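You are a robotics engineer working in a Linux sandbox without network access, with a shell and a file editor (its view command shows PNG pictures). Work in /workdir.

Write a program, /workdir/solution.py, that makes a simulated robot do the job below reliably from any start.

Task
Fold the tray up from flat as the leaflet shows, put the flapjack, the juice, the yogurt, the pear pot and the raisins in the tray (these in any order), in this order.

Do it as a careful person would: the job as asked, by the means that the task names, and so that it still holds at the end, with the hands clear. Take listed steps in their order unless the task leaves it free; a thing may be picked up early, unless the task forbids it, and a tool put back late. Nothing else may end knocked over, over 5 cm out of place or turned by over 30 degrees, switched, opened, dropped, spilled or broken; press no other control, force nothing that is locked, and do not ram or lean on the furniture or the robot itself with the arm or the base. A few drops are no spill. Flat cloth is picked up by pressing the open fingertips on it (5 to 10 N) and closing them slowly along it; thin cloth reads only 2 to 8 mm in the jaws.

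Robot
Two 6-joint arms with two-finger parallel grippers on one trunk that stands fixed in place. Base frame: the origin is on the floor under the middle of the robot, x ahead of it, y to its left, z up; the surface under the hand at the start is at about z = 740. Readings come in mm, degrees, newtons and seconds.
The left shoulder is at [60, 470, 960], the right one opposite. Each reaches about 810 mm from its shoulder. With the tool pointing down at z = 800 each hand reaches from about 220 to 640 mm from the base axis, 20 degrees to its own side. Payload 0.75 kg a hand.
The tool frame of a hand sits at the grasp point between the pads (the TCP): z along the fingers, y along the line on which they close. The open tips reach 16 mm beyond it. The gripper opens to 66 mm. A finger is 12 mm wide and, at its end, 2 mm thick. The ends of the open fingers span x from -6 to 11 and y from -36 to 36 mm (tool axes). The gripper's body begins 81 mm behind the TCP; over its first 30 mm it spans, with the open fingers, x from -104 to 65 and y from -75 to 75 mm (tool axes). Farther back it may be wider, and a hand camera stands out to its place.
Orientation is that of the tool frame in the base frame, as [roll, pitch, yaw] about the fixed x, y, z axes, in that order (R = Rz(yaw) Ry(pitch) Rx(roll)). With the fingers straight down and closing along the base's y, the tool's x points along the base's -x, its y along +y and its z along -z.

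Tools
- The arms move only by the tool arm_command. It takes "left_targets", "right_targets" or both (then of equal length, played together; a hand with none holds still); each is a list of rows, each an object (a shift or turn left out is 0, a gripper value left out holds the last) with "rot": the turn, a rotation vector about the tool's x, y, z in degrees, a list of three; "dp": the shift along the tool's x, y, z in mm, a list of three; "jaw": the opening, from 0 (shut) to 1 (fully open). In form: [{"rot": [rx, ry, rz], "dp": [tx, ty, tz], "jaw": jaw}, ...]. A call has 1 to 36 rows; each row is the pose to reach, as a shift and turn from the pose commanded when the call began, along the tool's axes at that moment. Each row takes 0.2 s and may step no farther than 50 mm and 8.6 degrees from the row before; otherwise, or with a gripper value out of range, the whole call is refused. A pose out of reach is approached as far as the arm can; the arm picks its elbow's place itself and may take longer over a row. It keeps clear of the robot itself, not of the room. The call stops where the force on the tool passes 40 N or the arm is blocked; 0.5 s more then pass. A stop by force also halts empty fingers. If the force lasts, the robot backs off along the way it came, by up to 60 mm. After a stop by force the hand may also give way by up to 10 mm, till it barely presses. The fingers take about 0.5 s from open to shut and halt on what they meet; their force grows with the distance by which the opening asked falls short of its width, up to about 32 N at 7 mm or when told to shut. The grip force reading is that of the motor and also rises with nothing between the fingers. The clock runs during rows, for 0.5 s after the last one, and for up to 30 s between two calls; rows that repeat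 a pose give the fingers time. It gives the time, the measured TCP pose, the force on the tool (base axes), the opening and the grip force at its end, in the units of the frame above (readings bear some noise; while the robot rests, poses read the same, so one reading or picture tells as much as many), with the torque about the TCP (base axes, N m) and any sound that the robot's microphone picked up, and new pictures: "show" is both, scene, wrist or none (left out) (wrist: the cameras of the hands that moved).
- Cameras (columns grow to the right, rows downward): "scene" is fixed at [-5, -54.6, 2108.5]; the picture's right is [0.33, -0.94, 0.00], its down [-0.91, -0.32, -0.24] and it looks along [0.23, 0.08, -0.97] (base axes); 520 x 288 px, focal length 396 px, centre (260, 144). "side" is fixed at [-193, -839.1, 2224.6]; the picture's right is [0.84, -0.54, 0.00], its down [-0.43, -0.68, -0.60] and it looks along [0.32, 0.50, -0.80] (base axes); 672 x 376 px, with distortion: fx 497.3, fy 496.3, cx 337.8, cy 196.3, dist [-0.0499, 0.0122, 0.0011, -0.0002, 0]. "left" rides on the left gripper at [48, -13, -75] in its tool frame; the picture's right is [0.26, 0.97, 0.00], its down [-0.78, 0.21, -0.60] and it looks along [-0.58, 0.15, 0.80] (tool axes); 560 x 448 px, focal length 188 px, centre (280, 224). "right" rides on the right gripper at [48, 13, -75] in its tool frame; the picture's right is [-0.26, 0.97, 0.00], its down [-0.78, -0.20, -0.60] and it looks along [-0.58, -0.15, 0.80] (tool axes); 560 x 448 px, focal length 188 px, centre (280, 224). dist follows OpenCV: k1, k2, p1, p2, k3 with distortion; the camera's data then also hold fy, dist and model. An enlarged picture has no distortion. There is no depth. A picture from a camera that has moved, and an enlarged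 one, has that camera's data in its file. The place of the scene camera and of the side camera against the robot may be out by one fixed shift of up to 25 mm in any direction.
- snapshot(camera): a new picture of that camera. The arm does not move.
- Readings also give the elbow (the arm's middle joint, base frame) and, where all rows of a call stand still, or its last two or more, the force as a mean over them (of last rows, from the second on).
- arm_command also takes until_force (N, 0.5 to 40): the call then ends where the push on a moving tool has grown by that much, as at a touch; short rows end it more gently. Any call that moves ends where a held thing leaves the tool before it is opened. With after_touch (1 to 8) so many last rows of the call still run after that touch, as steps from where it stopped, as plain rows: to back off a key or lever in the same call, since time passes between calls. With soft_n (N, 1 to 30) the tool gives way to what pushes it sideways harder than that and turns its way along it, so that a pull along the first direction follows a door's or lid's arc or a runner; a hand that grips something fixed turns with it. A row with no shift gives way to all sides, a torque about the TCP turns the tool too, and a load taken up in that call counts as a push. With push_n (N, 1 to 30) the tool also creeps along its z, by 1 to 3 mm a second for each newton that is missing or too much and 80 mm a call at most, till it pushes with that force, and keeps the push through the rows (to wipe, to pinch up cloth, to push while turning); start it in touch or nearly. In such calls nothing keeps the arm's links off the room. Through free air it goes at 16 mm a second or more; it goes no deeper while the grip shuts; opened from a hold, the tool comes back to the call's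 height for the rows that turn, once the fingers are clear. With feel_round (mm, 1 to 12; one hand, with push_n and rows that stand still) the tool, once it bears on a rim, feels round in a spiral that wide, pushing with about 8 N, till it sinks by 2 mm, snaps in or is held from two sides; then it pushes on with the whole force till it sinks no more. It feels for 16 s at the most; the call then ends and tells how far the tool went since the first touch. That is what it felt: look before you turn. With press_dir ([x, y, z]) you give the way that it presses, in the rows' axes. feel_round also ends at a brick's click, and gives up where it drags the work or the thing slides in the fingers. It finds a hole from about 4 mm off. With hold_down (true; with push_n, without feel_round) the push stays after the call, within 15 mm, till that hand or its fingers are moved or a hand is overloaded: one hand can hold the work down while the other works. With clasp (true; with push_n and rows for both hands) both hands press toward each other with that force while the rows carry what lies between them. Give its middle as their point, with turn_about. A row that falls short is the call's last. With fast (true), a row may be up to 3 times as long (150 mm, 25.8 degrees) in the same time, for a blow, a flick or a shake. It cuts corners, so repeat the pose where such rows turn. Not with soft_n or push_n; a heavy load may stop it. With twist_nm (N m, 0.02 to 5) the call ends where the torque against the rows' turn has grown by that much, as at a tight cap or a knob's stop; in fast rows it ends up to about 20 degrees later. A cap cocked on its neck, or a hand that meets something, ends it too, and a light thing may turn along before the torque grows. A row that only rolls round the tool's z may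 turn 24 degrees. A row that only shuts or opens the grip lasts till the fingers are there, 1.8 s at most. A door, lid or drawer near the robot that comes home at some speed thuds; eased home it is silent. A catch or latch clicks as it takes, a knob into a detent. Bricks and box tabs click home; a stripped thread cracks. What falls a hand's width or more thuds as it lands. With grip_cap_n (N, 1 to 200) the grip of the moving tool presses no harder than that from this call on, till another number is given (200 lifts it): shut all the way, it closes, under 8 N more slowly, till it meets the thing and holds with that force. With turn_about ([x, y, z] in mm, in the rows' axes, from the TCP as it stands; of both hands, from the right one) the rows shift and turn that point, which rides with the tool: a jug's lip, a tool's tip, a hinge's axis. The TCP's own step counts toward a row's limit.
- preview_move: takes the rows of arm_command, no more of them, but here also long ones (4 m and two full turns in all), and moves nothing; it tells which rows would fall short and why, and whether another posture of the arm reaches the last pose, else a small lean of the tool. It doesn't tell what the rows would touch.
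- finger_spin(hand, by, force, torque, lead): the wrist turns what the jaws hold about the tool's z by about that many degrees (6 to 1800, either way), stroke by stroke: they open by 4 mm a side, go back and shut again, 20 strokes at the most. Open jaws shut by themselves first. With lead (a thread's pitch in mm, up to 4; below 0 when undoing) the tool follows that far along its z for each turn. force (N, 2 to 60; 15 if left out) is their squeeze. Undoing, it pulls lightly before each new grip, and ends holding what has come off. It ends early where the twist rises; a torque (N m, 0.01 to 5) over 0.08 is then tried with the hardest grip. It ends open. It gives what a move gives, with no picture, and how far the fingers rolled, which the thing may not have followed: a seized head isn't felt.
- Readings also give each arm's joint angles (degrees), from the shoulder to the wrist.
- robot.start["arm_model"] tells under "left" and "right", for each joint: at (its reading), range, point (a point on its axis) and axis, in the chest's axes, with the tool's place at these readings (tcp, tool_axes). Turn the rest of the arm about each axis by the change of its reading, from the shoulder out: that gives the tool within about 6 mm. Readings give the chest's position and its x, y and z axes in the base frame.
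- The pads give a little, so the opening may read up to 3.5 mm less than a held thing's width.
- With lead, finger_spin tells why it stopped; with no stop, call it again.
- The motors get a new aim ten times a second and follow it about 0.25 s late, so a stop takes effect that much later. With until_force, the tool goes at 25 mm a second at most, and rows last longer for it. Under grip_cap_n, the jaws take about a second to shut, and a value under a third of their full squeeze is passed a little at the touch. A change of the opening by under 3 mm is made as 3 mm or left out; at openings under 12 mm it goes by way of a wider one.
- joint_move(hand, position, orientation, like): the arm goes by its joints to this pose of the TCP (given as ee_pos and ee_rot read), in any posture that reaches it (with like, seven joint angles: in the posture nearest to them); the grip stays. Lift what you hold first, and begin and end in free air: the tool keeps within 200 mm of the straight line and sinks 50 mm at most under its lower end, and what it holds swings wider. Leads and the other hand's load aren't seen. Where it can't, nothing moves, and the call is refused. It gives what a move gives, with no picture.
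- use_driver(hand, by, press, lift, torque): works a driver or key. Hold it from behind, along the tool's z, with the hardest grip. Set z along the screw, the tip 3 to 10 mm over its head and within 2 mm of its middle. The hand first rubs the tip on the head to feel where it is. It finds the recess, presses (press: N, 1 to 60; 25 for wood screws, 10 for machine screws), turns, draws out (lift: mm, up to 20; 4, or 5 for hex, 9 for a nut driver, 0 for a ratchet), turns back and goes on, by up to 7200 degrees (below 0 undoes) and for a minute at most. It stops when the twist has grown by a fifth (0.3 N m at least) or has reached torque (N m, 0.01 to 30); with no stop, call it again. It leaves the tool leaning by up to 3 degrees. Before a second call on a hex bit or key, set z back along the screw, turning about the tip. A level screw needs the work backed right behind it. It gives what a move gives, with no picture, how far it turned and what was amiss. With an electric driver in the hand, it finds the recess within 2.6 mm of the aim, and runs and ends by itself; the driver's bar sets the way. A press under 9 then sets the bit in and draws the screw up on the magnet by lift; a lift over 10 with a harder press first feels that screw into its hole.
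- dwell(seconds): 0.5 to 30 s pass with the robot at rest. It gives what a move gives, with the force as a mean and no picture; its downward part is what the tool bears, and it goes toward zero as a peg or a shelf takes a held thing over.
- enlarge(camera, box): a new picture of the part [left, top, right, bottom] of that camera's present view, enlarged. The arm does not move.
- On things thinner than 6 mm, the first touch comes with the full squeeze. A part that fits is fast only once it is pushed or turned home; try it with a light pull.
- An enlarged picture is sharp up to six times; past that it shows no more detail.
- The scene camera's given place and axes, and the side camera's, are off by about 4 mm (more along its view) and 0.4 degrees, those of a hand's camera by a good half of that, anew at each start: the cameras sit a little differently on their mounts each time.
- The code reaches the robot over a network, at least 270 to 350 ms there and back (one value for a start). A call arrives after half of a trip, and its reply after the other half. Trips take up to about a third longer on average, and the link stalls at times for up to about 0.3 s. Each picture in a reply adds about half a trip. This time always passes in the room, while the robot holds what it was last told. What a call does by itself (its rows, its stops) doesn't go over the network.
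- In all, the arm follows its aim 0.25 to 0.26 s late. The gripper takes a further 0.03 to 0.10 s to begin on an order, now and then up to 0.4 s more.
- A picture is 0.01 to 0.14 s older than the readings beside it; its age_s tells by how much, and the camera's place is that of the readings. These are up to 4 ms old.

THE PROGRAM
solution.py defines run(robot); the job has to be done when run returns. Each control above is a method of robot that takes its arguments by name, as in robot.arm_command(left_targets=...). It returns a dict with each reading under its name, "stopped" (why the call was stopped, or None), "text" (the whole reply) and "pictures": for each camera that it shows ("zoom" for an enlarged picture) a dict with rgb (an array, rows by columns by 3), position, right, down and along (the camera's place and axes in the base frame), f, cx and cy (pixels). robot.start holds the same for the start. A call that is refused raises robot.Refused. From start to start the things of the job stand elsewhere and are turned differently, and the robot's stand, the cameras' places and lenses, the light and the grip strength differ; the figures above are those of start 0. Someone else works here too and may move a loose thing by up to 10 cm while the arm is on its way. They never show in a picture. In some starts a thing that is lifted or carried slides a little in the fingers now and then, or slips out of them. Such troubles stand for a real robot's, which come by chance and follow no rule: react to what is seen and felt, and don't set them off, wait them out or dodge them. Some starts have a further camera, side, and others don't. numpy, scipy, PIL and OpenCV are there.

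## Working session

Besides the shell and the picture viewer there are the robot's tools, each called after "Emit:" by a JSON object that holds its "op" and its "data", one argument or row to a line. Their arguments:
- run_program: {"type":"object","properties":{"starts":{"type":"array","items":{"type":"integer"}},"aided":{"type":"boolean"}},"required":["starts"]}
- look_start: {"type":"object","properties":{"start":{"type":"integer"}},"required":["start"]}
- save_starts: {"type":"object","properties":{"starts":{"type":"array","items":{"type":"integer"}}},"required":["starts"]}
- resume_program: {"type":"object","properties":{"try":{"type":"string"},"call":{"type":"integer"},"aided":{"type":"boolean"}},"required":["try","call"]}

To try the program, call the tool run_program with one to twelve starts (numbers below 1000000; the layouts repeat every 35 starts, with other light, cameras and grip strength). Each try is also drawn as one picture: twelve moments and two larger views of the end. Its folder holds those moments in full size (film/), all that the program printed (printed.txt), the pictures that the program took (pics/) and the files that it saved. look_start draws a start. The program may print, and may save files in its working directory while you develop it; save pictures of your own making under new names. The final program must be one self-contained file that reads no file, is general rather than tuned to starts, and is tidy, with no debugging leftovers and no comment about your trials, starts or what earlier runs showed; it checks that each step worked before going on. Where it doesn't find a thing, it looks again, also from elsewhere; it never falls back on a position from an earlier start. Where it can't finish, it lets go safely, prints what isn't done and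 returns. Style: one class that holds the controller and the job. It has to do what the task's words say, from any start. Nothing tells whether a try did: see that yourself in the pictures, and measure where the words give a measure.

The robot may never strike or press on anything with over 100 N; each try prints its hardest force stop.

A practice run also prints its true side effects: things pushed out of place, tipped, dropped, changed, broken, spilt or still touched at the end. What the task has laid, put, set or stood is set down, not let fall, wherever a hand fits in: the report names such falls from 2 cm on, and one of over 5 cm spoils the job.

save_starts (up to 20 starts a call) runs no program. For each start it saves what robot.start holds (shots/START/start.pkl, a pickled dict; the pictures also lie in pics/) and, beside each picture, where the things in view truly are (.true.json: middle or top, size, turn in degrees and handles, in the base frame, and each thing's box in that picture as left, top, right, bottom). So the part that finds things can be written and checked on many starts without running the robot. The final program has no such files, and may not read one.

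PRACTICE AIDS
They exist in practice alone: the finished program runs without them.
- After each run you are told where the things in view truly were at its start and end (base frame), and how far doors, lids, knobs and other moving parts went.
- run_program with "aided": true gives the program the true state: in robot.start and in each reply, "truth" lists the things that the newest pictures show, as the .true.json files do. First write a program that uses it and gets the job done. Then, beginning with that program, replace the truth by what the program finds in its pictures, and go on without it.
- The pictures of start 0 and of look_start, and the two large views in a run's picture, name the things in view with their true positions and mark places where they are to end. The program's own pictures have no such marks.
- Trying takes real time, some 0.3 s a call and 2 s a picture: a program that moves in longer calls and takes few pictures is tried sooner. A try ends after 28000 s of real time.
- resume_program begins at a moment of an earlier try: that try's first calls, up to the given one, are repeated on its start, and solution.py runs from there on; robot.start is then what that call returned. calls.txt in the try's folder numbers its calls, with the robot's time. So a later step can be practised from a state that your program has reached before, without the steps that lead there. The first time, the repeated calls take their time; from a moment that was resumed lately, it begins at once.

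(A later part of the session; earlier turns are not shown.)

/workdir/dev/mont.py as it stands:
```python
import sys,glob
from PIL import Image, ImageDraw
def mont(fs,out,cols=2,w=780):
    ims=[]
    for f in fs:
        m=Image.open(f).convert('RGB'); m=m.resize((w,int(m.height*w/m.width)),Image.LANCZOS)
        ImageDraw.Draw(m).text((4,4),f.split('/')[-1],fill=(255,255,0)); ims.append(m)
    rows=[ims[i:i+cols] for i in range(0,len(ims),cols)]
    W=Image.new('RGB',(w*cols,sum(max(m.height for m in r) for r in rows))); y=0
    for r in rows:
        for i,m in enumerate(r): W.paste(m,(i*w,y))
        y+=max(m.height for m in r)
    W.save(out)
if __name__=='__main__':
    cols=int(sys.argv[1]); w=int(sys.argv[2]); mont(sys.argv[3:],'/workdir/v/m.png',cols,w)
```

Emit:
{"op": "run_program", "data": {
  "starts": [31],
  "aided": true
}}

```text
start 31: the program crashed; ended at 44 s after 30 calls; force stops 2, the hardest at 48 N; side effects: togo is still touched; picture: runs/015_start31/film.png
truly, at the start (base frame, mm): tray middle [396.0, -55.0, 741.0], turned -91.0 degrees; flapjack middle [475.0, -439.0, 751.0], turned 65.0 degrees; tray inside top [400.0, -55.0, 743.0], turned -91.0 degrees; juice middle [430.0, 334.0, 792.0], turned 59.0 degrees; yogurt middle [352.0, -473.0, 783.0], turned -104.0 degrees; pear pot middle [301.0, -353.0, 764.0], turned -169.0 degrees; raisins middle [366.0, 260.0, 776.0], turned 171.0 degrees; tray left outer wall middle [399.0, 85.0, 741.0], turned to 0.0 degrees (shut 90.0, open 0.0); tray right inner wall middle [392.0, -254.0, 741.0], turned to 0.0 degrees (shut 90.0, open 0.0); tray left front ear middle [297.0, 91.0, 741.0], turned to 0.0 degrees (shut 90.0, open 0.0); tray left wall top middle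 [399.0, 115.0, 741.0], turned to 0.0 degrees (shut 90.0, open 0.0); tray right wall top middle [392.0, -225.0, 741.0], turned to 0.0 degrees (shut 90.0, open 0.0); tray front wall middle [293.0, -53.0, 741.0], turned to 0.0 degrees (shut 90.0, open 0.0); tray left inner wall middle [400.0, 144.0, 741.0], turned to 0.0 degrees (shut 90.0, open 0.0); tray right outer wall middle [393.0, -195.0, 741.0], turned to 0.0 degrees (shut 90.0, open 0.0); tray right front ear middle [291.0, -198.0, 741.0], turned to 0.0 degrees (shut 90.0, open 0.0)
truly, at the end (base frame, mm): tray middle [412.0, -61.0, 741.0], turned -83.0 degrees; flapjack middle [475.0, -439.0, 751.0], turned 65.0 degrees; tray inside top [416.0, -61.0, 743.0], turned -83.0 degrees; juice middle [430.0, 334.0, 792.0], turned 59.0 degrees; yogurt middle [352.0, -473.0, 783.0], turned -104.0 degrees; pear pot middle [301.0, -353.0, 764.0], turned -169.0 degrees; raisins middle [366.0, 260.0, 776.0], turned 171.0 degrees; tray right inner wall middle [436.0, -259.0, 742.0], turned to 0.2 degrees (shut 90.0, open 0.0); tray right back ear middle [530.0, -193.0, 742.0], turned to 0.0 degrees (shut 90.0, open 0.0); tray back wall middle [514.0, -49.0, 742.0], turned to 0.0 degrees (shut 90.0, open 0.0); tray right wall top middle [432.0, -230.0, 742.0], turned to -0.2 degrees (shut 90.0, open 0.0); tray left outer wall middle [395.0, 78.0, 742.0], turned to 0.0 degrees (shut 90.0, open 0.0); tray right outer wall middle [428.0, -200.0, 742.0], turned to 0.0 degrees (shut 90.0, open 0.0); tray left wall top middle [392.0, 107.0, 742.0], turned to -0.0 degrees (shut 90.0, open 0.0); tray left back ear middle [496.0, 94.0, 742.0], turned to 0.0 degrees (shut 90.0, open 0.0); tray front wall middle [309.0, -74.0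, 742.0], turned to 0.0 degrees (shut 90.0, open 0.0)
truly, parts that move: tray left outer wall turns from 90 (shut) to 0 (open) degrees: 0 at the start, 0 to 0 on the way, 0 at the end; tray right inner wall turns from 90 (shut) to 0 (open) degrees: 0 at the start, 0 to 0.2 on the way, 0.2 at the end; tray left front ear turns from 90 (shut) to 0 (open) degrees: 0 at the start, 0 to 0 on the way, 0 at the end; tray left wall top turns from 90 (shut) to 0 (open) degrees: 0 at the start, 0 to 0 on the way, -0 at the end; tray right wall top turns from 90 (shut) to 0 (open) degrees: 0 at the start, -0.2 to 0.8 on the way, -0.2 at the end; tray front wall turns from 90 (shut) to 0 (open) degrees: 0 at the start, 0 to 0 on the way, 0 at the end; tray left inner wall turns from 90 (shut) to 0 (open) degrees: 0 at the start, 0 to 0 on the way, 0 at the end; tray right outer wall turns from 90 (shut) to 0 (open) degrees: 0 at the start, 0 to 0 on the way, 0 at the end
.0 degrees)
## arc60 tip [148.3  98.6  34.1] err [ 13.3   0.6 -10.7] F [-0.1 -0.3 -3.8] w 66.0 0.0 tray [409.0, -59.0, 741.0] y-85.0 t0 bw=0 fw=0 lbe=0 low=0 lwt=-0 rbe=-0 riw=0 row=0 rwt=-0
## rel tip [171.2  98.    2.6] err [ 6.4 -0.  -3.7] F [-1.3 -0.1  5.6] w 65.4 0.0 tray [409.0, -59.0, 741.0] y-85.0 t0 bw=0 fw=0 lbe=0 low=0 lwt=-0 rbe=-0 riw=0 row=0 rwt=-0
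   !! right hand out of reach, approached as far as the arm can: row 4 (row 4: joint 6 at its end (1 is at the shoulder); short by 10.0 mm and 4.0 degrees)
## arc90 tip [173.2  98.4   2.3] err [ 63.2   0.4 -49.2] F [ 1.5 -2.8  0.5] w 65.9 0.2 tray [409.0, -59.0, 741.0] y-85.0 t0 bw=0 fw=0 lbe=0 low=0 lwt=-0 rbe=-0 riw=0 row=0 rwt=-0
   !! stopped in row 12 (right hand): the force on the tool passed its limit at 42 N (the readings are from after the stop); the commanded pose is now the measured one
## rel tip [188.9 108.3   2. ] err [24.1 10.3 -4.3] F [-1.3  0.2  5.5] w 65.3 0.2 tray [412.0, -61.0, 742.0] y-83.0 t0 bw=0 fw=0 lbe=0 low=0 lwt=-0 rbe=0 riw=0 row=0 rwt=-0
   !! right hand out of reach, approached as far as the arm can: row 1 (row 1: joint 6 at its end (1 is at the shoulder); short by 5.0 mm and 1.0 degrees)
## arc120 tip [185.5 109.5   4.4] err [100.5  11.5 -40.4] F [ 0.4 -0.7 -2.3] w 66.0 0.1 tray [412.0, -61.0, 741.0] y-83.0 t0 bw=0 fw=0 lbe=0 low=0 lwt=-0 rbe=0 riw=0 row=0 rwt=-0
   !! stopped in row 16 (right hand): the force on the tool passed its limit at 48 N (the readings are from after the stop); the commanded pose is now the measured one
## rel tip [240.8 119.6  -0.5] err [76.  21.6 -6.8] F [ 2.1 -4.3  9.1] w 65.7 0.1 tray [412.0, -61.0, 741.0] y-83.0 t0 bw=0 fw=0 lbe=0 low=0 lwt=-0 rbe=0 riw=0 row=0 rwt=-0
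Traceback (most recent call last):
  File "solution.py", line 137, in run
    b.mv('right',pts[0],*pts[1:],step=10); b.st('right','arc%d'%a,T,off)
    ~~~~^^^^^^^^^^^^^^^^^^^^^^^^^^^^^^^^^
  File "solution.py", line 114, in mv
    def mv(s,h,*wps,step=30,ang=6,**kw): return s.run({h:s.line(h,wps,step,ang)},**kw)
                                                ~~~~~^^^^^^^^^^^^^^^^^^^^^^^^^^^^^^^^^
  File "solution.py", line 106, in run
    n=ik(h,p,R)-s.off[h]; dq=n-q
      ~~~~~~~~~^~~~~~~~~
TypeError: unsupported operand type(s) for -: 'NoneType' and 'float'
```

```bash
cd /workdir; head -12 runs/015_start31/printed.txt | cut -c1-210; python3 dev/mont.py 3 520 $(ls runs/015_start31/pics/*right.png | sed -n 3,8p)
```

```text
[  7.1  46.5  98.4  77.7  61.4 130.4]
## hold tip [-33.1  25.5   8.6] err [ 6.9  5.5 16.6] F [-6.3 -5.9 12.6] w 0.0 25.3 tray [400.0, -61.0, 741.0] y-91.0 t0 bw=0 fw=0 lbe=0 low=0 lwt=-0 rbe=0 riw=-0 row=0 rwt=-0
## low tip [191.3  97.9   7.9] err [-0.7 -0.1 -0.1] F [-0.3 -3.4  2.6] w 66.0 0.0 tray [400.0, -61.0, 741.0] y-91.0 t0 bw=0 fw=0 lbe=0 low=0 lwt=-0 rbe=0 riw=-0 row=0 rwt=-0
## down tip [192.3 100.2  -0.3] err [0.3 2.2 2.7] F [ 2.  -7.8  7.4] w 65.4 0.0 tray [400.0, -61.0, 741.0] y-91.0 t0 bw=0 fw=0 lbe=0 low=0 lwt=-0 rbe=0 riw=-0 row=0 rwt=-0
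## x180 tip [187.6 103.4  -0.1] err [7.6 5.4 2.9] F [ 7.8 -5.2 10. ] w 65.4 0.0 tray [400.0, -61.0, 741.0] y-91.0 t0 bw=0 fw=0 lbe=0 low=0 lwt=-0 rbe=0 riw=-0 row=0 rwt=-0
## x170 tip [179.5 106.    0.3] err [9.5 8.  3.3] F [ 7.4 -2.7  6.6] w 66.0 0.1 tray [405.0, -61.0, 741.0] y-88.0 t0 bw=0 fw=0 lbe=0 low=0 lwt=-0 rbe=0 riw=0 row=0 rwt=0
## x160 tip [172.8 108.1   0.2] err [12.8 10.1  3.2] F [10.7 -3.8  7.3] w 66.0 0.1 tray [408.0, -60.0, 741.0] y-85.0 t0 bw=0 fw=0 lbe=0 low=0 lwt=-0 rbe=0 riw=0 row=0 rwt=-0
## arc30 tip [154.1  97.9  24.1] err [ 0.8 -0.1 -2.4] F [ 0.7 -0.6 -3.4] w 66.0 0.1 tray [409.0, -59.0, 741.0] y-85.0 t0 bw=0 fw=0 lbe=0 low=0 lwt=-0 rbe=-0 riw=0 row=0 rwt=1
## rel tip [166.   97.3   5.5] err [ 1.2 -0.7 -0.8] F [0.1 1.7 1.5] w 66.0 0.2 tray [409.0, -59.0, 741.0] y-85.0 t0 bw=0 fw=0 lbe=0 low=0 lwt=-0 rbe=-0 riw=0 row=0 rwt=1
   !! right hand out of reach, approached as far as the arm can: row 8 (row 8: joint 6 at its end (1 is at the shoulder); short by 6.0 mm and 0.0 degrees)
## arc60 tip [148.3  98.6  34.1] err [ 13.3   0.6 -10.7] F [-0.1 -0.3 -3.8] w 66.0 0.0 tray [409.0, -59.0, 741.0] y-85.0 t0 bw=0 fw=0 lbe=0 low=0 lwt=-0 rbe=-0 riw=0 row=0 rwt=-0
## rel tip [171.2  98.    2.6] err [ 6.4 -0.  -3.7] F [-1.3 -0.1  5.6] w 65.4 0.0 tray [409.0, -59.0, 741.0] y-85.0 t0 bw=0 fw=0 lbe=0 low=0 lwt=-0 rbe=-0 riw=0 row=0 rwt=-0
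```

View /workdir/v/m.png

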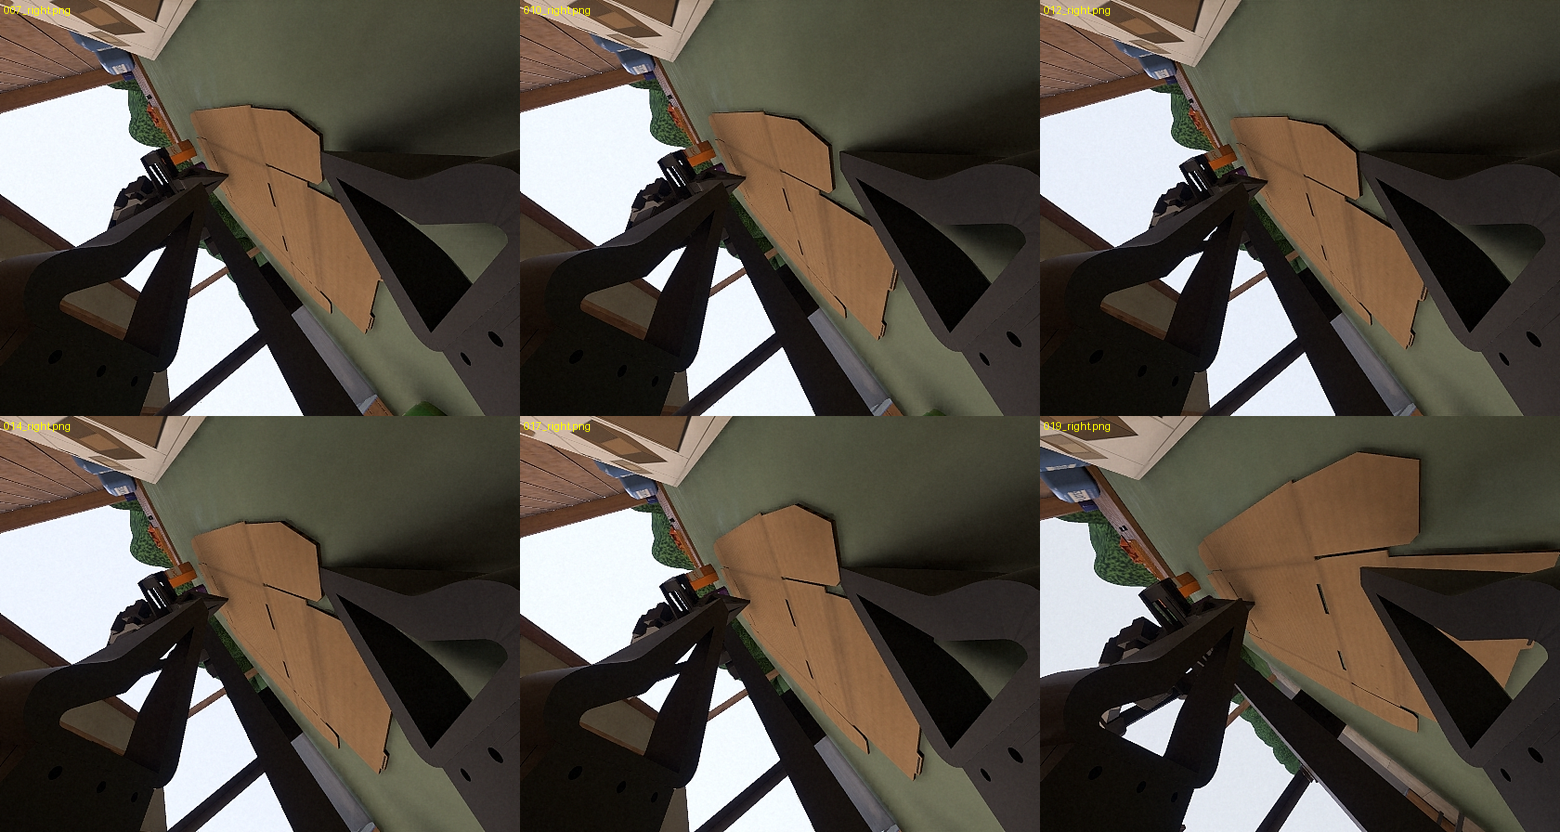

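```bash
cd /workdir && ls && ls dev runs && cat dev/lib0.py && cat dev/lib1.py
```

```text
dev
geo.py
pics
runs
shots
solution.py
start0
tools_truth.py
v
dev:
e1.py
e2.py
e3.py
e4.py
e5.py
e6.py
e7.py
e8.py
fview.py
kin.py
lib0.py
lib1.py
mont.py
plot.py
pnp0.py
rect.py
t1.py
t2.py
t3.py
t4.py

runs:
003_start1
004_start31
005_start2
006_start2
007_start31
008_start31
009_start31
010_start31
010_start4
011_start31
011_start4
012_start31
013_start31
014_start31
015_start31
import numpy as np, cv2, time, pickle
from scipy.spatial.transform import Rotation as Rot
np.set_printoptions(precision=1, suppress=True, linewidth=200)
def rpy(a): return Rot.from_euler('xyz', a, degrees=True).as_matrix()
def rv(v): return Rot.from_rotvec(v, degrees=True).as_matrix()
def tv(R): return Rot.from_matrix(R).as_rotvec(degrees=True)
def unit(v): v=np.array(v,float); return v/np.linalg.norm(v)
def frame(z,y):
    z=unit(z); y=np.array(y,float); y=unit(y-z*(y@z)); return np.column_stack([np.cross(y,z),y,z])
DOWN=frame([0,0,-1],[0,1,0])
def project(pic,P):
    d=np.atleast_2d(P)-pic['position']; z=d@pic['along']
    return np.stack([pic['cx']+pic['f']*(d@pic['right'])/z, pic['cy']+pic['f']*(d@pic['down'])/z],-1)
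class Bot:
    def __init__(s,robot):
        s.r=robot; s.last=robot.start; s.cmd={}; s.jaw={}; s.log=[]
        for h in ('left','right'):
            s.cmd[h]=s.pose(h); s.jaw[h]=s.last[h+'_grip_width']/66
    def pose(s,h): return np.array(s.last[h+'_ee_pos']), rpy(s.last[h+'_ee_rot'])
    def rep(s,h,tag=''):
        p,R=s.pose(h); c,C=s.cmd[h]
        print(tag,h[0],'t',s.last['t'],'p',p,'e',p-c,'er',tv(R@C.T),'F',np.array(s.last[h+'_ft_force']),'w',s.last[h+'_grip_width'],s.last[h+'_finger_force'],s.last['stopped'] or '')
    def path(s,h,wps,step=40,ang=8):
        p,R=s.cmd[h]; j=s.jaw[h]; out=[]
        for w in wps:
            q=p if w[0] is None else np.array(w[0],float); Q=R if len(w)<2 or w[1] is None else w[1]; k=j if len(w)<3 or w[2] is None else w[2]
            d=tv(Q@R.T); n=max(1,int(np.ceil(max(np.linalg.norm(q-p)/step,np.linalg.norm(d)/ang))))
            for i in range(1,n+1): out.append((p+(q-p)*i/n, rv(d*i/n)@R, j+(k-j)*i/n))
            p,R,j=q,Q,k
        return out
    def play(s,paths,show=None,**kw):
        n=max(len(v) for v in paths.values())
        paths={h:v+[v[-1]]*(n-len(v)) for h,v in paths.items()}
        for a in range(0,n,36):
            args={}
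            for h,v in paths.items():
                p0,R0=s.cmd[h]
                args[h+'_targets']=[dict(dp=(R0.T@(p-p0)).tolist(),rot=tv(R0.T@R).tolist(),jaw=float(np.clip(j,0,1))) for p,R,j in v[a:a+36]]
                p,R,j=v[a:a+36][-1]; s.cmd[h]=(p,R); s.jaw[h]=j
            if show and a+36>=n: args['show']=show
            s.last=s.r.arm_command(**args,**kw)
            s.log.append(dict({k:v for k,v in s.last.items() if k!='pictures'},cmd=dict(s.cmd)))
            for ln in s.last['text'].split('\n'):
                if 'out of reach' in ln or 'stopped' in ln or 'sound' in ln or 'heard' in ln: print('   !!',ln[:200])
            if s.last['stopped']: break
        return s.last
    def go(s,h,*wps,step=40,ang=8,show=None,**kw):
        return s.play({h:s.path(h,wps,step,ang)},show,**kw)
    def zoom(s,cam,P,half):
        pic=s.r.start['pictures'][cam]; u,v=project(pic,np.array(P,float))[0]
        k=half*pic['f']/((np.array(P)-pic['position'])@pic['along'])
        H,W=pic['rgb'].shape[:2]
        return s.r.enlarge(camera=cam,box=[int(max(0,u-k*W/H)),int(max(0,v-k)),int(min(W,u+k*W/H)),int(min(H,v+k))])
LIM=np.array([[-175,175],[-104,70],[2,178],[-175,175],[-105,126],[-175,175]],float)
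def Rz(a): return rv([0,0,a])
def Ry(a): return rv([0,a,0])
def ik(h,p,R,flip=False):
    sg=1 if h=='right' else -1
    W=np.array(p,float)-200*R[:,2]-[60,-470*sg,960]
    q1=np.degrees(np.arctan2(W[1],W[0])); r=np.hypot(W[0],W[1]); d=np.hypot(r,W[2]); L1=np.hypot(59.6,300); L2=300
    if d>L1+L2: return None
    a=np.degrees(np.arctan2(r,W[2])); b=np.degrees(np.arccos((L1*L1+d*d-L2*L2)/(2*L1*d))); c=np.degrees(np.arccos((L2*L2+d*d-L1*L1)/(2*L2*d)))
    q2=a-b-np.degrees(np.arctan2(59.6,300)); q3=a+c-q2
    M=(Rz(q1)@Ry(q2+q3)).T@R
    q5=np.degrees(np.arccos(np.clip(M[2,2],-1,1))); q4=np.degrees(np.arctan2(M[1,2],M[0,2])); q6=np.degrees(np.arctan2(M[2,1],-M[2,0]))
    if flip: q5=-q5; q4=(q4+360)%360-180; q6=(q6+360)%360-180
    return np.array([sg*q1,q2,q3,sg*q4,q5,sg*q6])
def truth(r): return {t['name'].replace('tray ',''):t for t in r['truth']}
def angles(r):
    T=truth(r); s=''
    if 'tray' in T: s+=f"tray {T['tray']['centre']} y{T['tray']['yaw']} t{T['tray']['tilt']} "
    return s+' '.join(''.join(w[0] for w in n.split())+f"={t['now']:.0f}" for n,t in sorted(T.items()) if 'now' in t)
class TF:
    def __init__(s,r):
        t=truth(r)['tray']; a=t['yaw']; a=(a+180)%180-180
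        s.R=Rz(a); s.c=np.array([t['centre'][0],t['centre'][1],740.])
    def __call__(s,*p): return s.c+s.R@np.array(p,float)
    def v(s,*p): return s.R@np.array(p,float)
    def inv(s,p): return s.R.T@(p-s.c)
def sind(a): return np.sin(np.radians(a))
def cosd(a): return np.cos(np.radians(a))
def tcp(tip,R,off=(0,0,16)): return np.array(tip)-R@np.array(off,float)
def fk(h,q):
    sg=1 if h=='right' else -1
    R=Rz(sg*q[0])@Ry(q[1]); p=np.array([60,-470*sg,960.])+R@[59.6,0,300]
    R=R@Ry(q[2]); p=p+R@[0,0,300.]; R=R@Rz(sg*q[3])@Ry(q[4])@Rz(sg*q[5])
    return p+R@[0,0,200.],R
BAND=np.array([0.18,1.03,0.48,0.15,0.3,0.15]); SAG=np.array([0,0.4,0,0,0,0.])
CAL={31:{'right':[0.52,0.87,-1.27,-2.19,1.68,2.36],'left':[0.27,0.54,-1.13,-1.75,1.87,-1.23]},
     4:{'right':[-1.99,-0.6,0.45,4.73,0.25,2.78],'left':[1.58,-0.89,1.71,-1.86,-3.89,-4.34]}}
CAM={31:{'right':[-3.31,-0.68,2.4],'left':[-2.05,-2.47,0.22]},4:{'right':[-0.83,-0.01,2.7],'left':[-2.8,2.32,0.55]}}
class Bot2(Bot):
    def __init__(s,robot,st):
        super().__init__(robot); s.off={h:np.array(v) for h,v in CAL[st].items()}; s.cam=CAM[st]
        s.bias={h:SAG.copy() for h in s.off}; s.dir={h:np.zeros(6) for h in s.off}
        s.aim={h:s.true(h) for h in s.off}
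    def q(s,h): return ik(h,*s.pose(h))
    def true(s,h): return fk(h,s.q(h)+s.off[h])
    def line(s,h,wps,step=30,ang=6):
        keep=s.cmd[h]; s.cmd[h]=s.aim[h]; out=s.path(h,wps,step,ang); s.cmd[h]=keep; return out
    def run(s,paths,show=None,free=False,**kw):
        cmds={}
        for h,v in paths.items():
            q=ik(h,*s.aim[h])-s.off[h] if not free else s.q(h); d=s.dir[h]; rows=[]
            for p,R,j in v:
                n=ik(h,p,R)-s.off[h]; dq=n-q
                d=np.clip(d+dq/0.12,-1,1); q=n
                rows.append((*fk(h,n+BAND*d-s.bias[h]),j))
            s.dir[h]=d; s.aim[h]=v[-1][:2]; cmds[h]=rows
        s.play(cmds,show,**kw)
        if free and not s.last['stopped']:
            for h in paths: s.bias[h]+=0.5*(s.q(h)-(ik(h,*s.aim[h])-s.off[h]))
        return s.last
    def mv(s,h,*wps,step=30,ang=6,**kw): return s.run({h:s.line(h,wps,step,ang)},**kw)
    def st(s,h,tag,T,off=(0,0,16),look=True):
        r=s.r.snapshot(camera=h) if look else None
        p,R=s.true(h); a,A=s.aim[h]; o=np.array(off,float)
        print('##',tag,'tip',T.inv(p+R@o),'err',T.R.T@(p+R@o-a-A@o),'F',T.R.T@s.last[h+'_ft_force'],'w',s.last[h+'_grip_width'],s.last[h+'_finger_force'],angles(r) if look else '')
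        return r
```

```bash
cd /workdir && cat dev/e8.py && cat dev/pnp0.py && ls start0/pics && ls shots/31
```

```text
def run(robot):
    b=Bot2(robot,31); T=TF(robot.start)
    RL=frame(T.v(sind(30),0,-cosd(30)),T.v(0,1,0))
    def RR(al): return frame(T.v(-sind(al),0,-cosd(al)),T.v(1,0,0))
    off=(0,34,16)
    def at(x,y,z,al): return tcp(T(x,y,z),RR(al),off),RR(al),1
    print(ik('right',*at(190,98,0,60)[:2]))
    b.run({'left':b.line('left',[(tcp(T(-40,20,150),RL),RL,0),(tcp(T(-40,20,15),RL),)]),'right':b.line('right',[at(192,98,150,60),at(192,98,20,60)])},free=True)
    b.mv('left',(tcp(T(-40,20,-8),RL),),step=5); b.st('left','hold',T)
    T=TF(robot.snapshot(camera='right'))
    b.mv('right',at(192,98,8,60),step=5,free=True); b.st('right','low',T,off)
    b.mv('right',at(192,98,-3,60),step=4); b.st('right','down',T,off)
    for x in (180,170,160):
        b.mv('right',at(x,98,-3,60),step=4); b.st('right','x%d'%x,T,off)
    def arc(r,a,al): return at(110+r*cosd(a),98,1.5+r*sind(a),al)
    for a,al in ((30,45),(60,30),(90,10),(120,10),(150,-20)):
        pts=[arc(50,k,al) for k in range(15,a+1,15)]
        b.mv('right',pts[0],*pts[1:],step=10); b.st('right','arc%d'%a,T,off)
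        b.mv('right',*pts[::-1],arc(55,5,45),step=10); b.st('right','rel',T,off)
    pickle.dump(b.log,open('log.pkl','wb'))
from scipy.optimize import least_squares
from scipy.ndimage import map_coordinates
QUAD=[(0,129.8),(110,129.8),(110,127.8),(158,123.7),(182.5,111.5),(182.5,83),(179,79.2),(167,79.2),(167,73.7),(224.5,71),(224.5,56),None,(224.5,24),(224.5,0)]
SLOT=[(104.3,24.6),(108.8,24.6),(108.8,56.2),(104.3,56.2),(104.3,24.6)]
def outline(step=5):
    P=[];N=[]
    for poly in (QUAD,SLOT):
        for a,c in zip(poly,poly[1:]):
            if a is None or c is None: continue
            a=np.array(a,float);c=np.array(c,float); L=np.linalg.norm(c-a)
            if L<4: continue
            n=max(1,int(L/step)); d=(c-a)/L
            for i in range(n):
                for sx in (1,-1):
                    for sy in (1,-1):
                        p=a+(c-a)*(i+.5)/n; P.append([p[0]*sx,p[1]*sy,2.9]); N.append([-d[1]*sx,d[0]*sy,0])
    return np.array(P),np.array(N)
OP,ON=outline()
def cam_of(pic): return np.array(pic['position']), Rot.from_matrix(np.column_stack([pic['right'],pic['down'],pic['along']])).as_matrix()
def proj(pic,c,R,P):
    d=(P-c)@R; z=np.maximum(d[:,2],1e-3)
    return np.stack([pic['cx']+pic['f']*d[:,0]/z-.5,pic['cy']+pic['f']*d[:,1]/z-.5],-1),d[:,2]
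def classes(rgb):
    f=cv2.GaussianBlur(rgb.astype(np.float32),(0,0),0.7); r,g,b=f[...,0],f[...,1],f[...,2]; s=r+g+b+1
    k=(r-g)/s; card=(k>0.045)&(k<0.2)&(g>b*1.12)&(r>70)
    green=(k<0.012)&(g>b*1.04)&(g>45)
    return card.astype(np.float32),green.astype(np.float32),f
def pnp(pic,Tc,TR,dbg=None):
    c,R=cam_of(pic); c0,R0=c,R; card,green,f=classes(pic['rgb']); H,W=card.shape
    P=OP@TR.T+Tc; N=ON@TR.T
    for rng in (45,30,16,8,4,3):
        uv,z=proj(pic,c,R,P); t=proj(pic,c,R,P+np.cross(N,[0,0,1.]))[0]-uv; t/=np.linalg.norm(t,axis=1)[:,None]+1e-9
        n=np.stack([t[:,1],-t[:,0]],1); n*=np.sign(np.sum(n*(proj(pic,c,R,P+N)[0]-uv),1))[:,None]
        ok=(z>20)&(uv[:,0]>3)&(uv[:,0]<W-4)&(uv[:,1]>3)&(uv[:,1]<H-4)
        s=np.arange(-rng-6,rng+6.1,0.5); S=uv[:,None]+s[None,:,None]*n[:,None]
        g=lambda im: map_coordinates(im,[S[...,1],S[...,0]],order=1,cval=0)
        C,G,Rr=g(card),g(green),g(f[...,0])
        m=len(s); idx=np.arange(12,m-12)
        side=(np.sum((c-P)*N,1)>0)
        sc=np.mean([C[:,idx-k] for k in (2,3,4,5)],0)*np.max([G[:,idx+k] for k in (3,5,8,11)],0)*(1-np.mean([C[:,idx+k] for k in (2,3)],0))
        grad=(Rr[:,idx-1]-Rr[:,idx+1])
        val=(sc>0.7)*grad*np.exp(-(s[idx]/rng)**2)
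        j=val.argmax(1); ok&=val.max(1)>3
        ar=np.arange(len(P)); jj=np.clip(j,1,len(idx)-2); a,b_,d=grad[ar,jj-1],grad[ar,jj],grad[ar,jj+1]
        off=s[idx][j]+0.5*np.clip(0.5*(a-d)/np.minimum(a-2*b_+d,-1e-3),-1,1)
        Q=uv+off[:,None]*n
        def res(x):
            cc=c+x[:3]; RR=rv(x[3:])@R
            return np.concatenate([np.sum((proj(pic,cc,RR,P[ok])[0]-Q[ok])*n[ok],1),(cc-c0)/30,tv(RR@R0.T)/10])
        r=least_squares(res,np.zeros(6),loss='cauchy',f_scale=max(0.5,rng/6)); c=c+r.x[:3]; R=rv(r.x[3:])@R
    e=r.fun[:-6]
    if dbg is not None:
        im=cv2.resize(pic['rgb'],None,fx=2,fy=2); uv,z=proj(pic,c,R,P)
        for p,o in zip(uv[z>20],ok[z>20]): cv2.circle(im,(int(p[0]*2+1),int(p[1]*2+1)),2,(0,0,255) if o else (255,0,0),-1)
        dbg.append(im)
    return c,R,np.median(np.abs(e)),int(np.sum(np.abs(e)<1)),int(ok.sum())
def true_tool(pic,pose,Tc,TR,dbg=None):
    c,R,e,n,m=pnp(pic,Tc,TR,dbg); c0,R0=cam_of(pic); D=R@R0.T
    return c+D@(pose[0]-c0), D@pose[1], e,n,m
000_left.json
000_left.png
000_right.json
000_right.png
000_scene.json
000_scene.png
000_side.json
000_side.png
pics
start.pkl
```

View /workdir/start0/pics/000_scene.png

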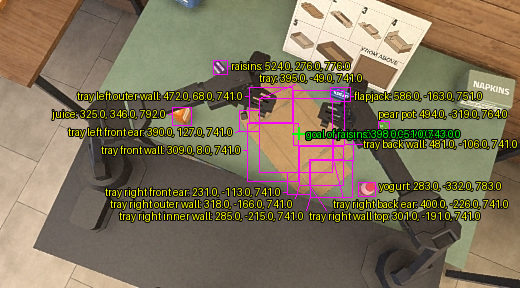

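```bash
cd /workdir && ls runs/015_start31 runs/015_start31/pics && cat runs/015_start31/printed.txt | head -40; ls v | head -50
```

```text
runs/015_start31:
calls.txt
film
film.png
pics
printed.txt
solution.py

runs/015_start31/pics:
000_left.json
000_left.png
000_right.json
000_right.png
000_scene.json
000_scene.png
000_side.json
000_side.png
004_left.json
004_left.png
005_right.json
005_right.png
007_right.json
007_right.png
010_right.json
010_right.png
012_right.json
012_right.png
014_right.json
014_right.png
017_right.json
017_right.png
019_right.json
019_right.png
021_right.json
021_right.png
024_right.json
024_right.png
027_right.json
027_right.png
029_right.json
029_right.png
032_right.json
032_right.png
034_right.json
034_right.png
037_right.json
037_right.png
[  7.1  46.5  98.4  77.7  61.4 130.4]
## hold tip [-33.1  25.5   8.6] err [ 6.9  5.5 16.6] F [-6.3 -5.9 12.6] w 0.0 25.3 tray [400.0, -61.0, 741.0] y-91.0 t0 bw=0 fw=0 lbe=0 low=0 lwt=-0 rbe=0 riw=-0 row=0 rwt=-0
## low tip [191.3  97.9   7.9] err [-0.7 -0.1 -0.1] F [-0.3 -3.4  2.6] w 66.0 0.0 tray [400.0, -61.0, 741.0] y-91.0 t0 bw=0 fw=0 lbe=0 low=0 lwt=-0 rbe=0 riw=-0 row=0 rwt=-0
## down tip [192.3 100.2  -0.3] err [0.3 2.2 2.7] F [ 2.  -7.8  7.4] w 65.4 0.0 tray [400.0, -61.0, 741.0] y-91.0 t0 bw=0 fw=0 lbe=0 low=0 lwt=-0 rbe=0 riw=-0 row=0 rwt=-0
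## x180 tip [187.6 103.4  -0.1] err [7.6 5.4 2.9] F [ 7.8 -5.2 10. ] w 65.4 0.0 tray [400.0, -61.0, 741.0] y-91.0 t0 bw=0 fw=0 lbe=0 low=0 lwt=-0 rbe=0 riw=-0 row=0 rwt=-0
## x170 tip [179.5 106.    0.3] err [9.5 8.  3.3] F [ 7.4 -2.7  6.6] w 66.0 0.1 tray [405.0, -61.0, 741.0] y-88.0 t0 bw=0 fw=0 lbe=0 low=0 lwt=-0 rbe=0 riw=0 row=0 rwt=0
## x160 tip [172.8 108.1   0.2] err [12.8 10.1  3.2] F [10.7 -3.8  7.3] w 66.0 0.1 tray [408.0, -60.0, 741.0] y-85.0 t0 bw=0 fw=0 lbe=0 low=0 lwt=-0 rbe=0 riw=0 row=0 rwt=-0
## arc30 tip [154.1  97.9  24.1] err [ 0.8 -0.1 -2.4] F [ 0.7 -0.6 -3.4] w 66.0 0.1 tray [409.0, -59.0, 741.0] y-85.0 t0 bw=0 fw=0 lbe=0 low=0 lwt=-0 rbe=-0 riw=0 row=0 rwt=1
## rel tip [166.   97.3   5.5] err [ 1.2 -0.7 -0.8] F [0.1 1.7 1.5] w 66.0 0.2 tray [409.0, -59.0, 741.0] y-85.0 t0 bw=0 fw=0 lbe=0 low=0 lwt=-0 rbe=-0 riw=0 row=0 rwt=1
   !! right hand out of reach, approached as far as the arm can: row 8 (row 8: joint 6 at its end (1 is at the shoulder); short by 6.0 mm and 0.0 degrees)
## arc60 tip [148.3  98.6  34.1] err [ 13.3   0.6 -10.7] F [-0.1 -0.3 -3.8] w 66.0 0.0 tray [409.0, -59.0, 741.0] y-85.0 t0 bw=0 fw=0 lbe=0 low=0 lwt=-0 rbe=-0 riw=0 row=0 rwt=-0
## rel tip [171.2  98.    2.6] err [ 6.4 -0.  -3.7] F [-1.3 -0.1  5.6] w 65.4 0.0 tray [409.0, -59.0, 741.0] y-85.0 t0 bw=0 fw=0 lbe=0 low=0 lwt=-0 rbe=-0 riw=0 row=0 rwt=-0
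   !! right hand out of reach, approached as far as the arm can: row 4 (row 4: joint 6 at its end (1 is at the shoulder); short by 10.0 mm and 4.0 degrees)
## arc90 tip [173.2  98.4   2.3] err [ 63.2   0.4 -49.2] F [ 1.5 -2.8  0.5] w 65.9 0.2 tray [409.0, -59.0, 741.0] y-85.0 t0 bw=0 fw=0 lbe=0 low=0 lwt=-0 rbe=-0 riw=0 row=0 rwt=-0
   !! stopped in row 12 (right hand): the force on the tool passed its limit at 42 N (the readings are from after the stop); the commanded pose is now the measured one
## rel tip [188.9 108.3   2. ] err [24.1 10.3 -4.3] F [-1.3  0.2  5.5] w 65.3 0.2 tray [412.0, -61.0, 742.0] y-83.0 t0 bw=0 fw=0 lbe=0 low=0 lwt=-0 rbe=0 riw=0 row=0 rwt=-0
   !! right hand out of reach, approached as far as the arm can: row 1 (row 1: joint 6 at its end (1 is at the shoulder); short by 5.0 mm and 1.0 degrees)
## arc120 tip [185.5 109.5   4.4] err [100.5  11.5 -40.4] F [ 0.4 -0.7 -2.3] w 66.0 0.1 tray [412.0, -61.0, 741.0] y-83.0 t0 bw=0 fw=0 lbe=0 low=0 lwt=-0 rbe=0 riw=0 row=0 rwt=-0
   !! stopped in row 16 (right hand): the force on the tool passed its limit at 48 N (the readings are from after the stop); the commanded pose is now the measured one
## rel tip [240.8 119.6  -0.5] err [76.  21.6 -6.8] F [ 2.1 -4.3  9.1] w 65.7 0.1 tray [412.0, -61.0, 741.0] y-83.0 t0 bw=0 fw=0 lbe=0 low=0 lwt=-0 rbe=0 riw=0 row=0 rwt=-0
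Traceback (most recent call last):
  File "solution.py", line 137, in run
    b.mv('right',pts[0],*pts[1:],step=10); b.st('right','arc%d'%a,T,off)
    ~~~~^^^^^^^^^^^^^^^^^^^^^^^^^^^^^^^^^
  File "solution.py", line 114, in mv
    def mv(s,h,*wps,step=30,ang=6,**kw): return s.run({h:s.line(h,wps,step,ang)},**kw)
                                                ~~~~~^^^^^^^^^^^^^^^^^^^^^^^^^^^^^^^^^
  File "solution.py", line 106, in run
    n=ik(h,p,R)-s.off[h]; dq=n-q
      ~~~~~~~~~^~~~~~~~~
TypeError: unsupported operand type(s) for -: 'NoneType' and 'float'
m.png
m0.png
m1.png
```

```bash
cd /workdir && find runs -name "*.pkl" | xargs ls -la; cat dev/e4.py; python3 - <<'E'
import pickle,glob
for f in sorted(glob.glob('runs/*/*.pkl')):
    d=pickle.load(open(f,'rb'))
    print(f,type(d),len(d), (list(d[0].keys()) if isinstance(d,list) and isinstance(d[0],dict) else [type(x) for x in d[0]] if isinstance(d,list) else ''))
E
```

```text
-rw-r--r-- 1 agent agent  4497492 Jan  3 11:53 runs/005_start2/fingers.pkl
-rw-r--r-- 1 agent agent  1799080 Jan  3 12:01 runs/006_start2/fingers.pkl
-rw-r--r-- 1 agent agent 15806766 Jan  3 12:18 runs/010_start31/cal.pkl
-rw-r--r-- 1 agent agent 15806766 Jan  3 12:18 runs/010_start4/cal.pkl
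-rw-r--r-- 1 agent agent    54432 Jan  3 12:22 runs/011_start31/fr.pkl
-rw-r--r-- 1 agent agent    54432 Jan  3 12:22 runs/011_start4/fr.pkl
def run(robot):
    b=Bot(robot); T=TF(robot.start)
    b.play({'left':b.path('left',[([300,430,1000],DOWN)]),'right':b.path('right',[([380,-150,950],DOWN)])})
    def pv(h,wps):
        p0,R0=b.cmd[h]
        rows=[dict(dp=(R0.T@(np.array(p)-p0)).tolist(),rot=tv(R0.T@R).tolist()) for p,R in wps]
        return robot.preview_move(**{h+'_targets':rows})['text']
    off=np.array([0,33,16.])
    for al in (0,10,25,40):
        for x in (200,225,250,275,300):
            R=frame([sind(al),0,-cosd(al)],[-1,0,0])
            zs=list(range(900,730,-20))
            print(al,x,tcp([x,-115,740],R,off)-200*R[:,2],pv('right',[(tcp([x,-115,z],R,off),R) for z in zs])[:230])
    al=25;R=frame([sind(al),0,-cosd(al)],[-1,0,0])
    b.go('right',(tcp([250,-115,900],R,off),R)); r=b.go('right',(tcp([250,-115,760],R,off),R),show='both'); print(r['text']); b.rep('right')
    b.zoom('side',[200,-115,850],200)
runs/005_start2/fingers.pkl <class 'list'> 10 [<class 'str'>, <class 'numpy.ndarray'>, <class 'numpy.ndarray'>, <class 'dict'>]
runs/006_start2/fingers.pkl <class 'list'> 4 [<class 'str'>, <class 'numpy.ndarray'>, <class 'numpy.ndarray'>, <class 'dict'>]
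runs/010_start31/cal.pkl <class 'tuple'> 3 
runs/010_start4/cal.pkl <class 'tuple'> 3 
runs/011_start31/fr.pkl <class 'list'> 45 ['left', 'right']
runs/011_start4/fr.pkl <class 'list'> 45 ['left', 'right']
```

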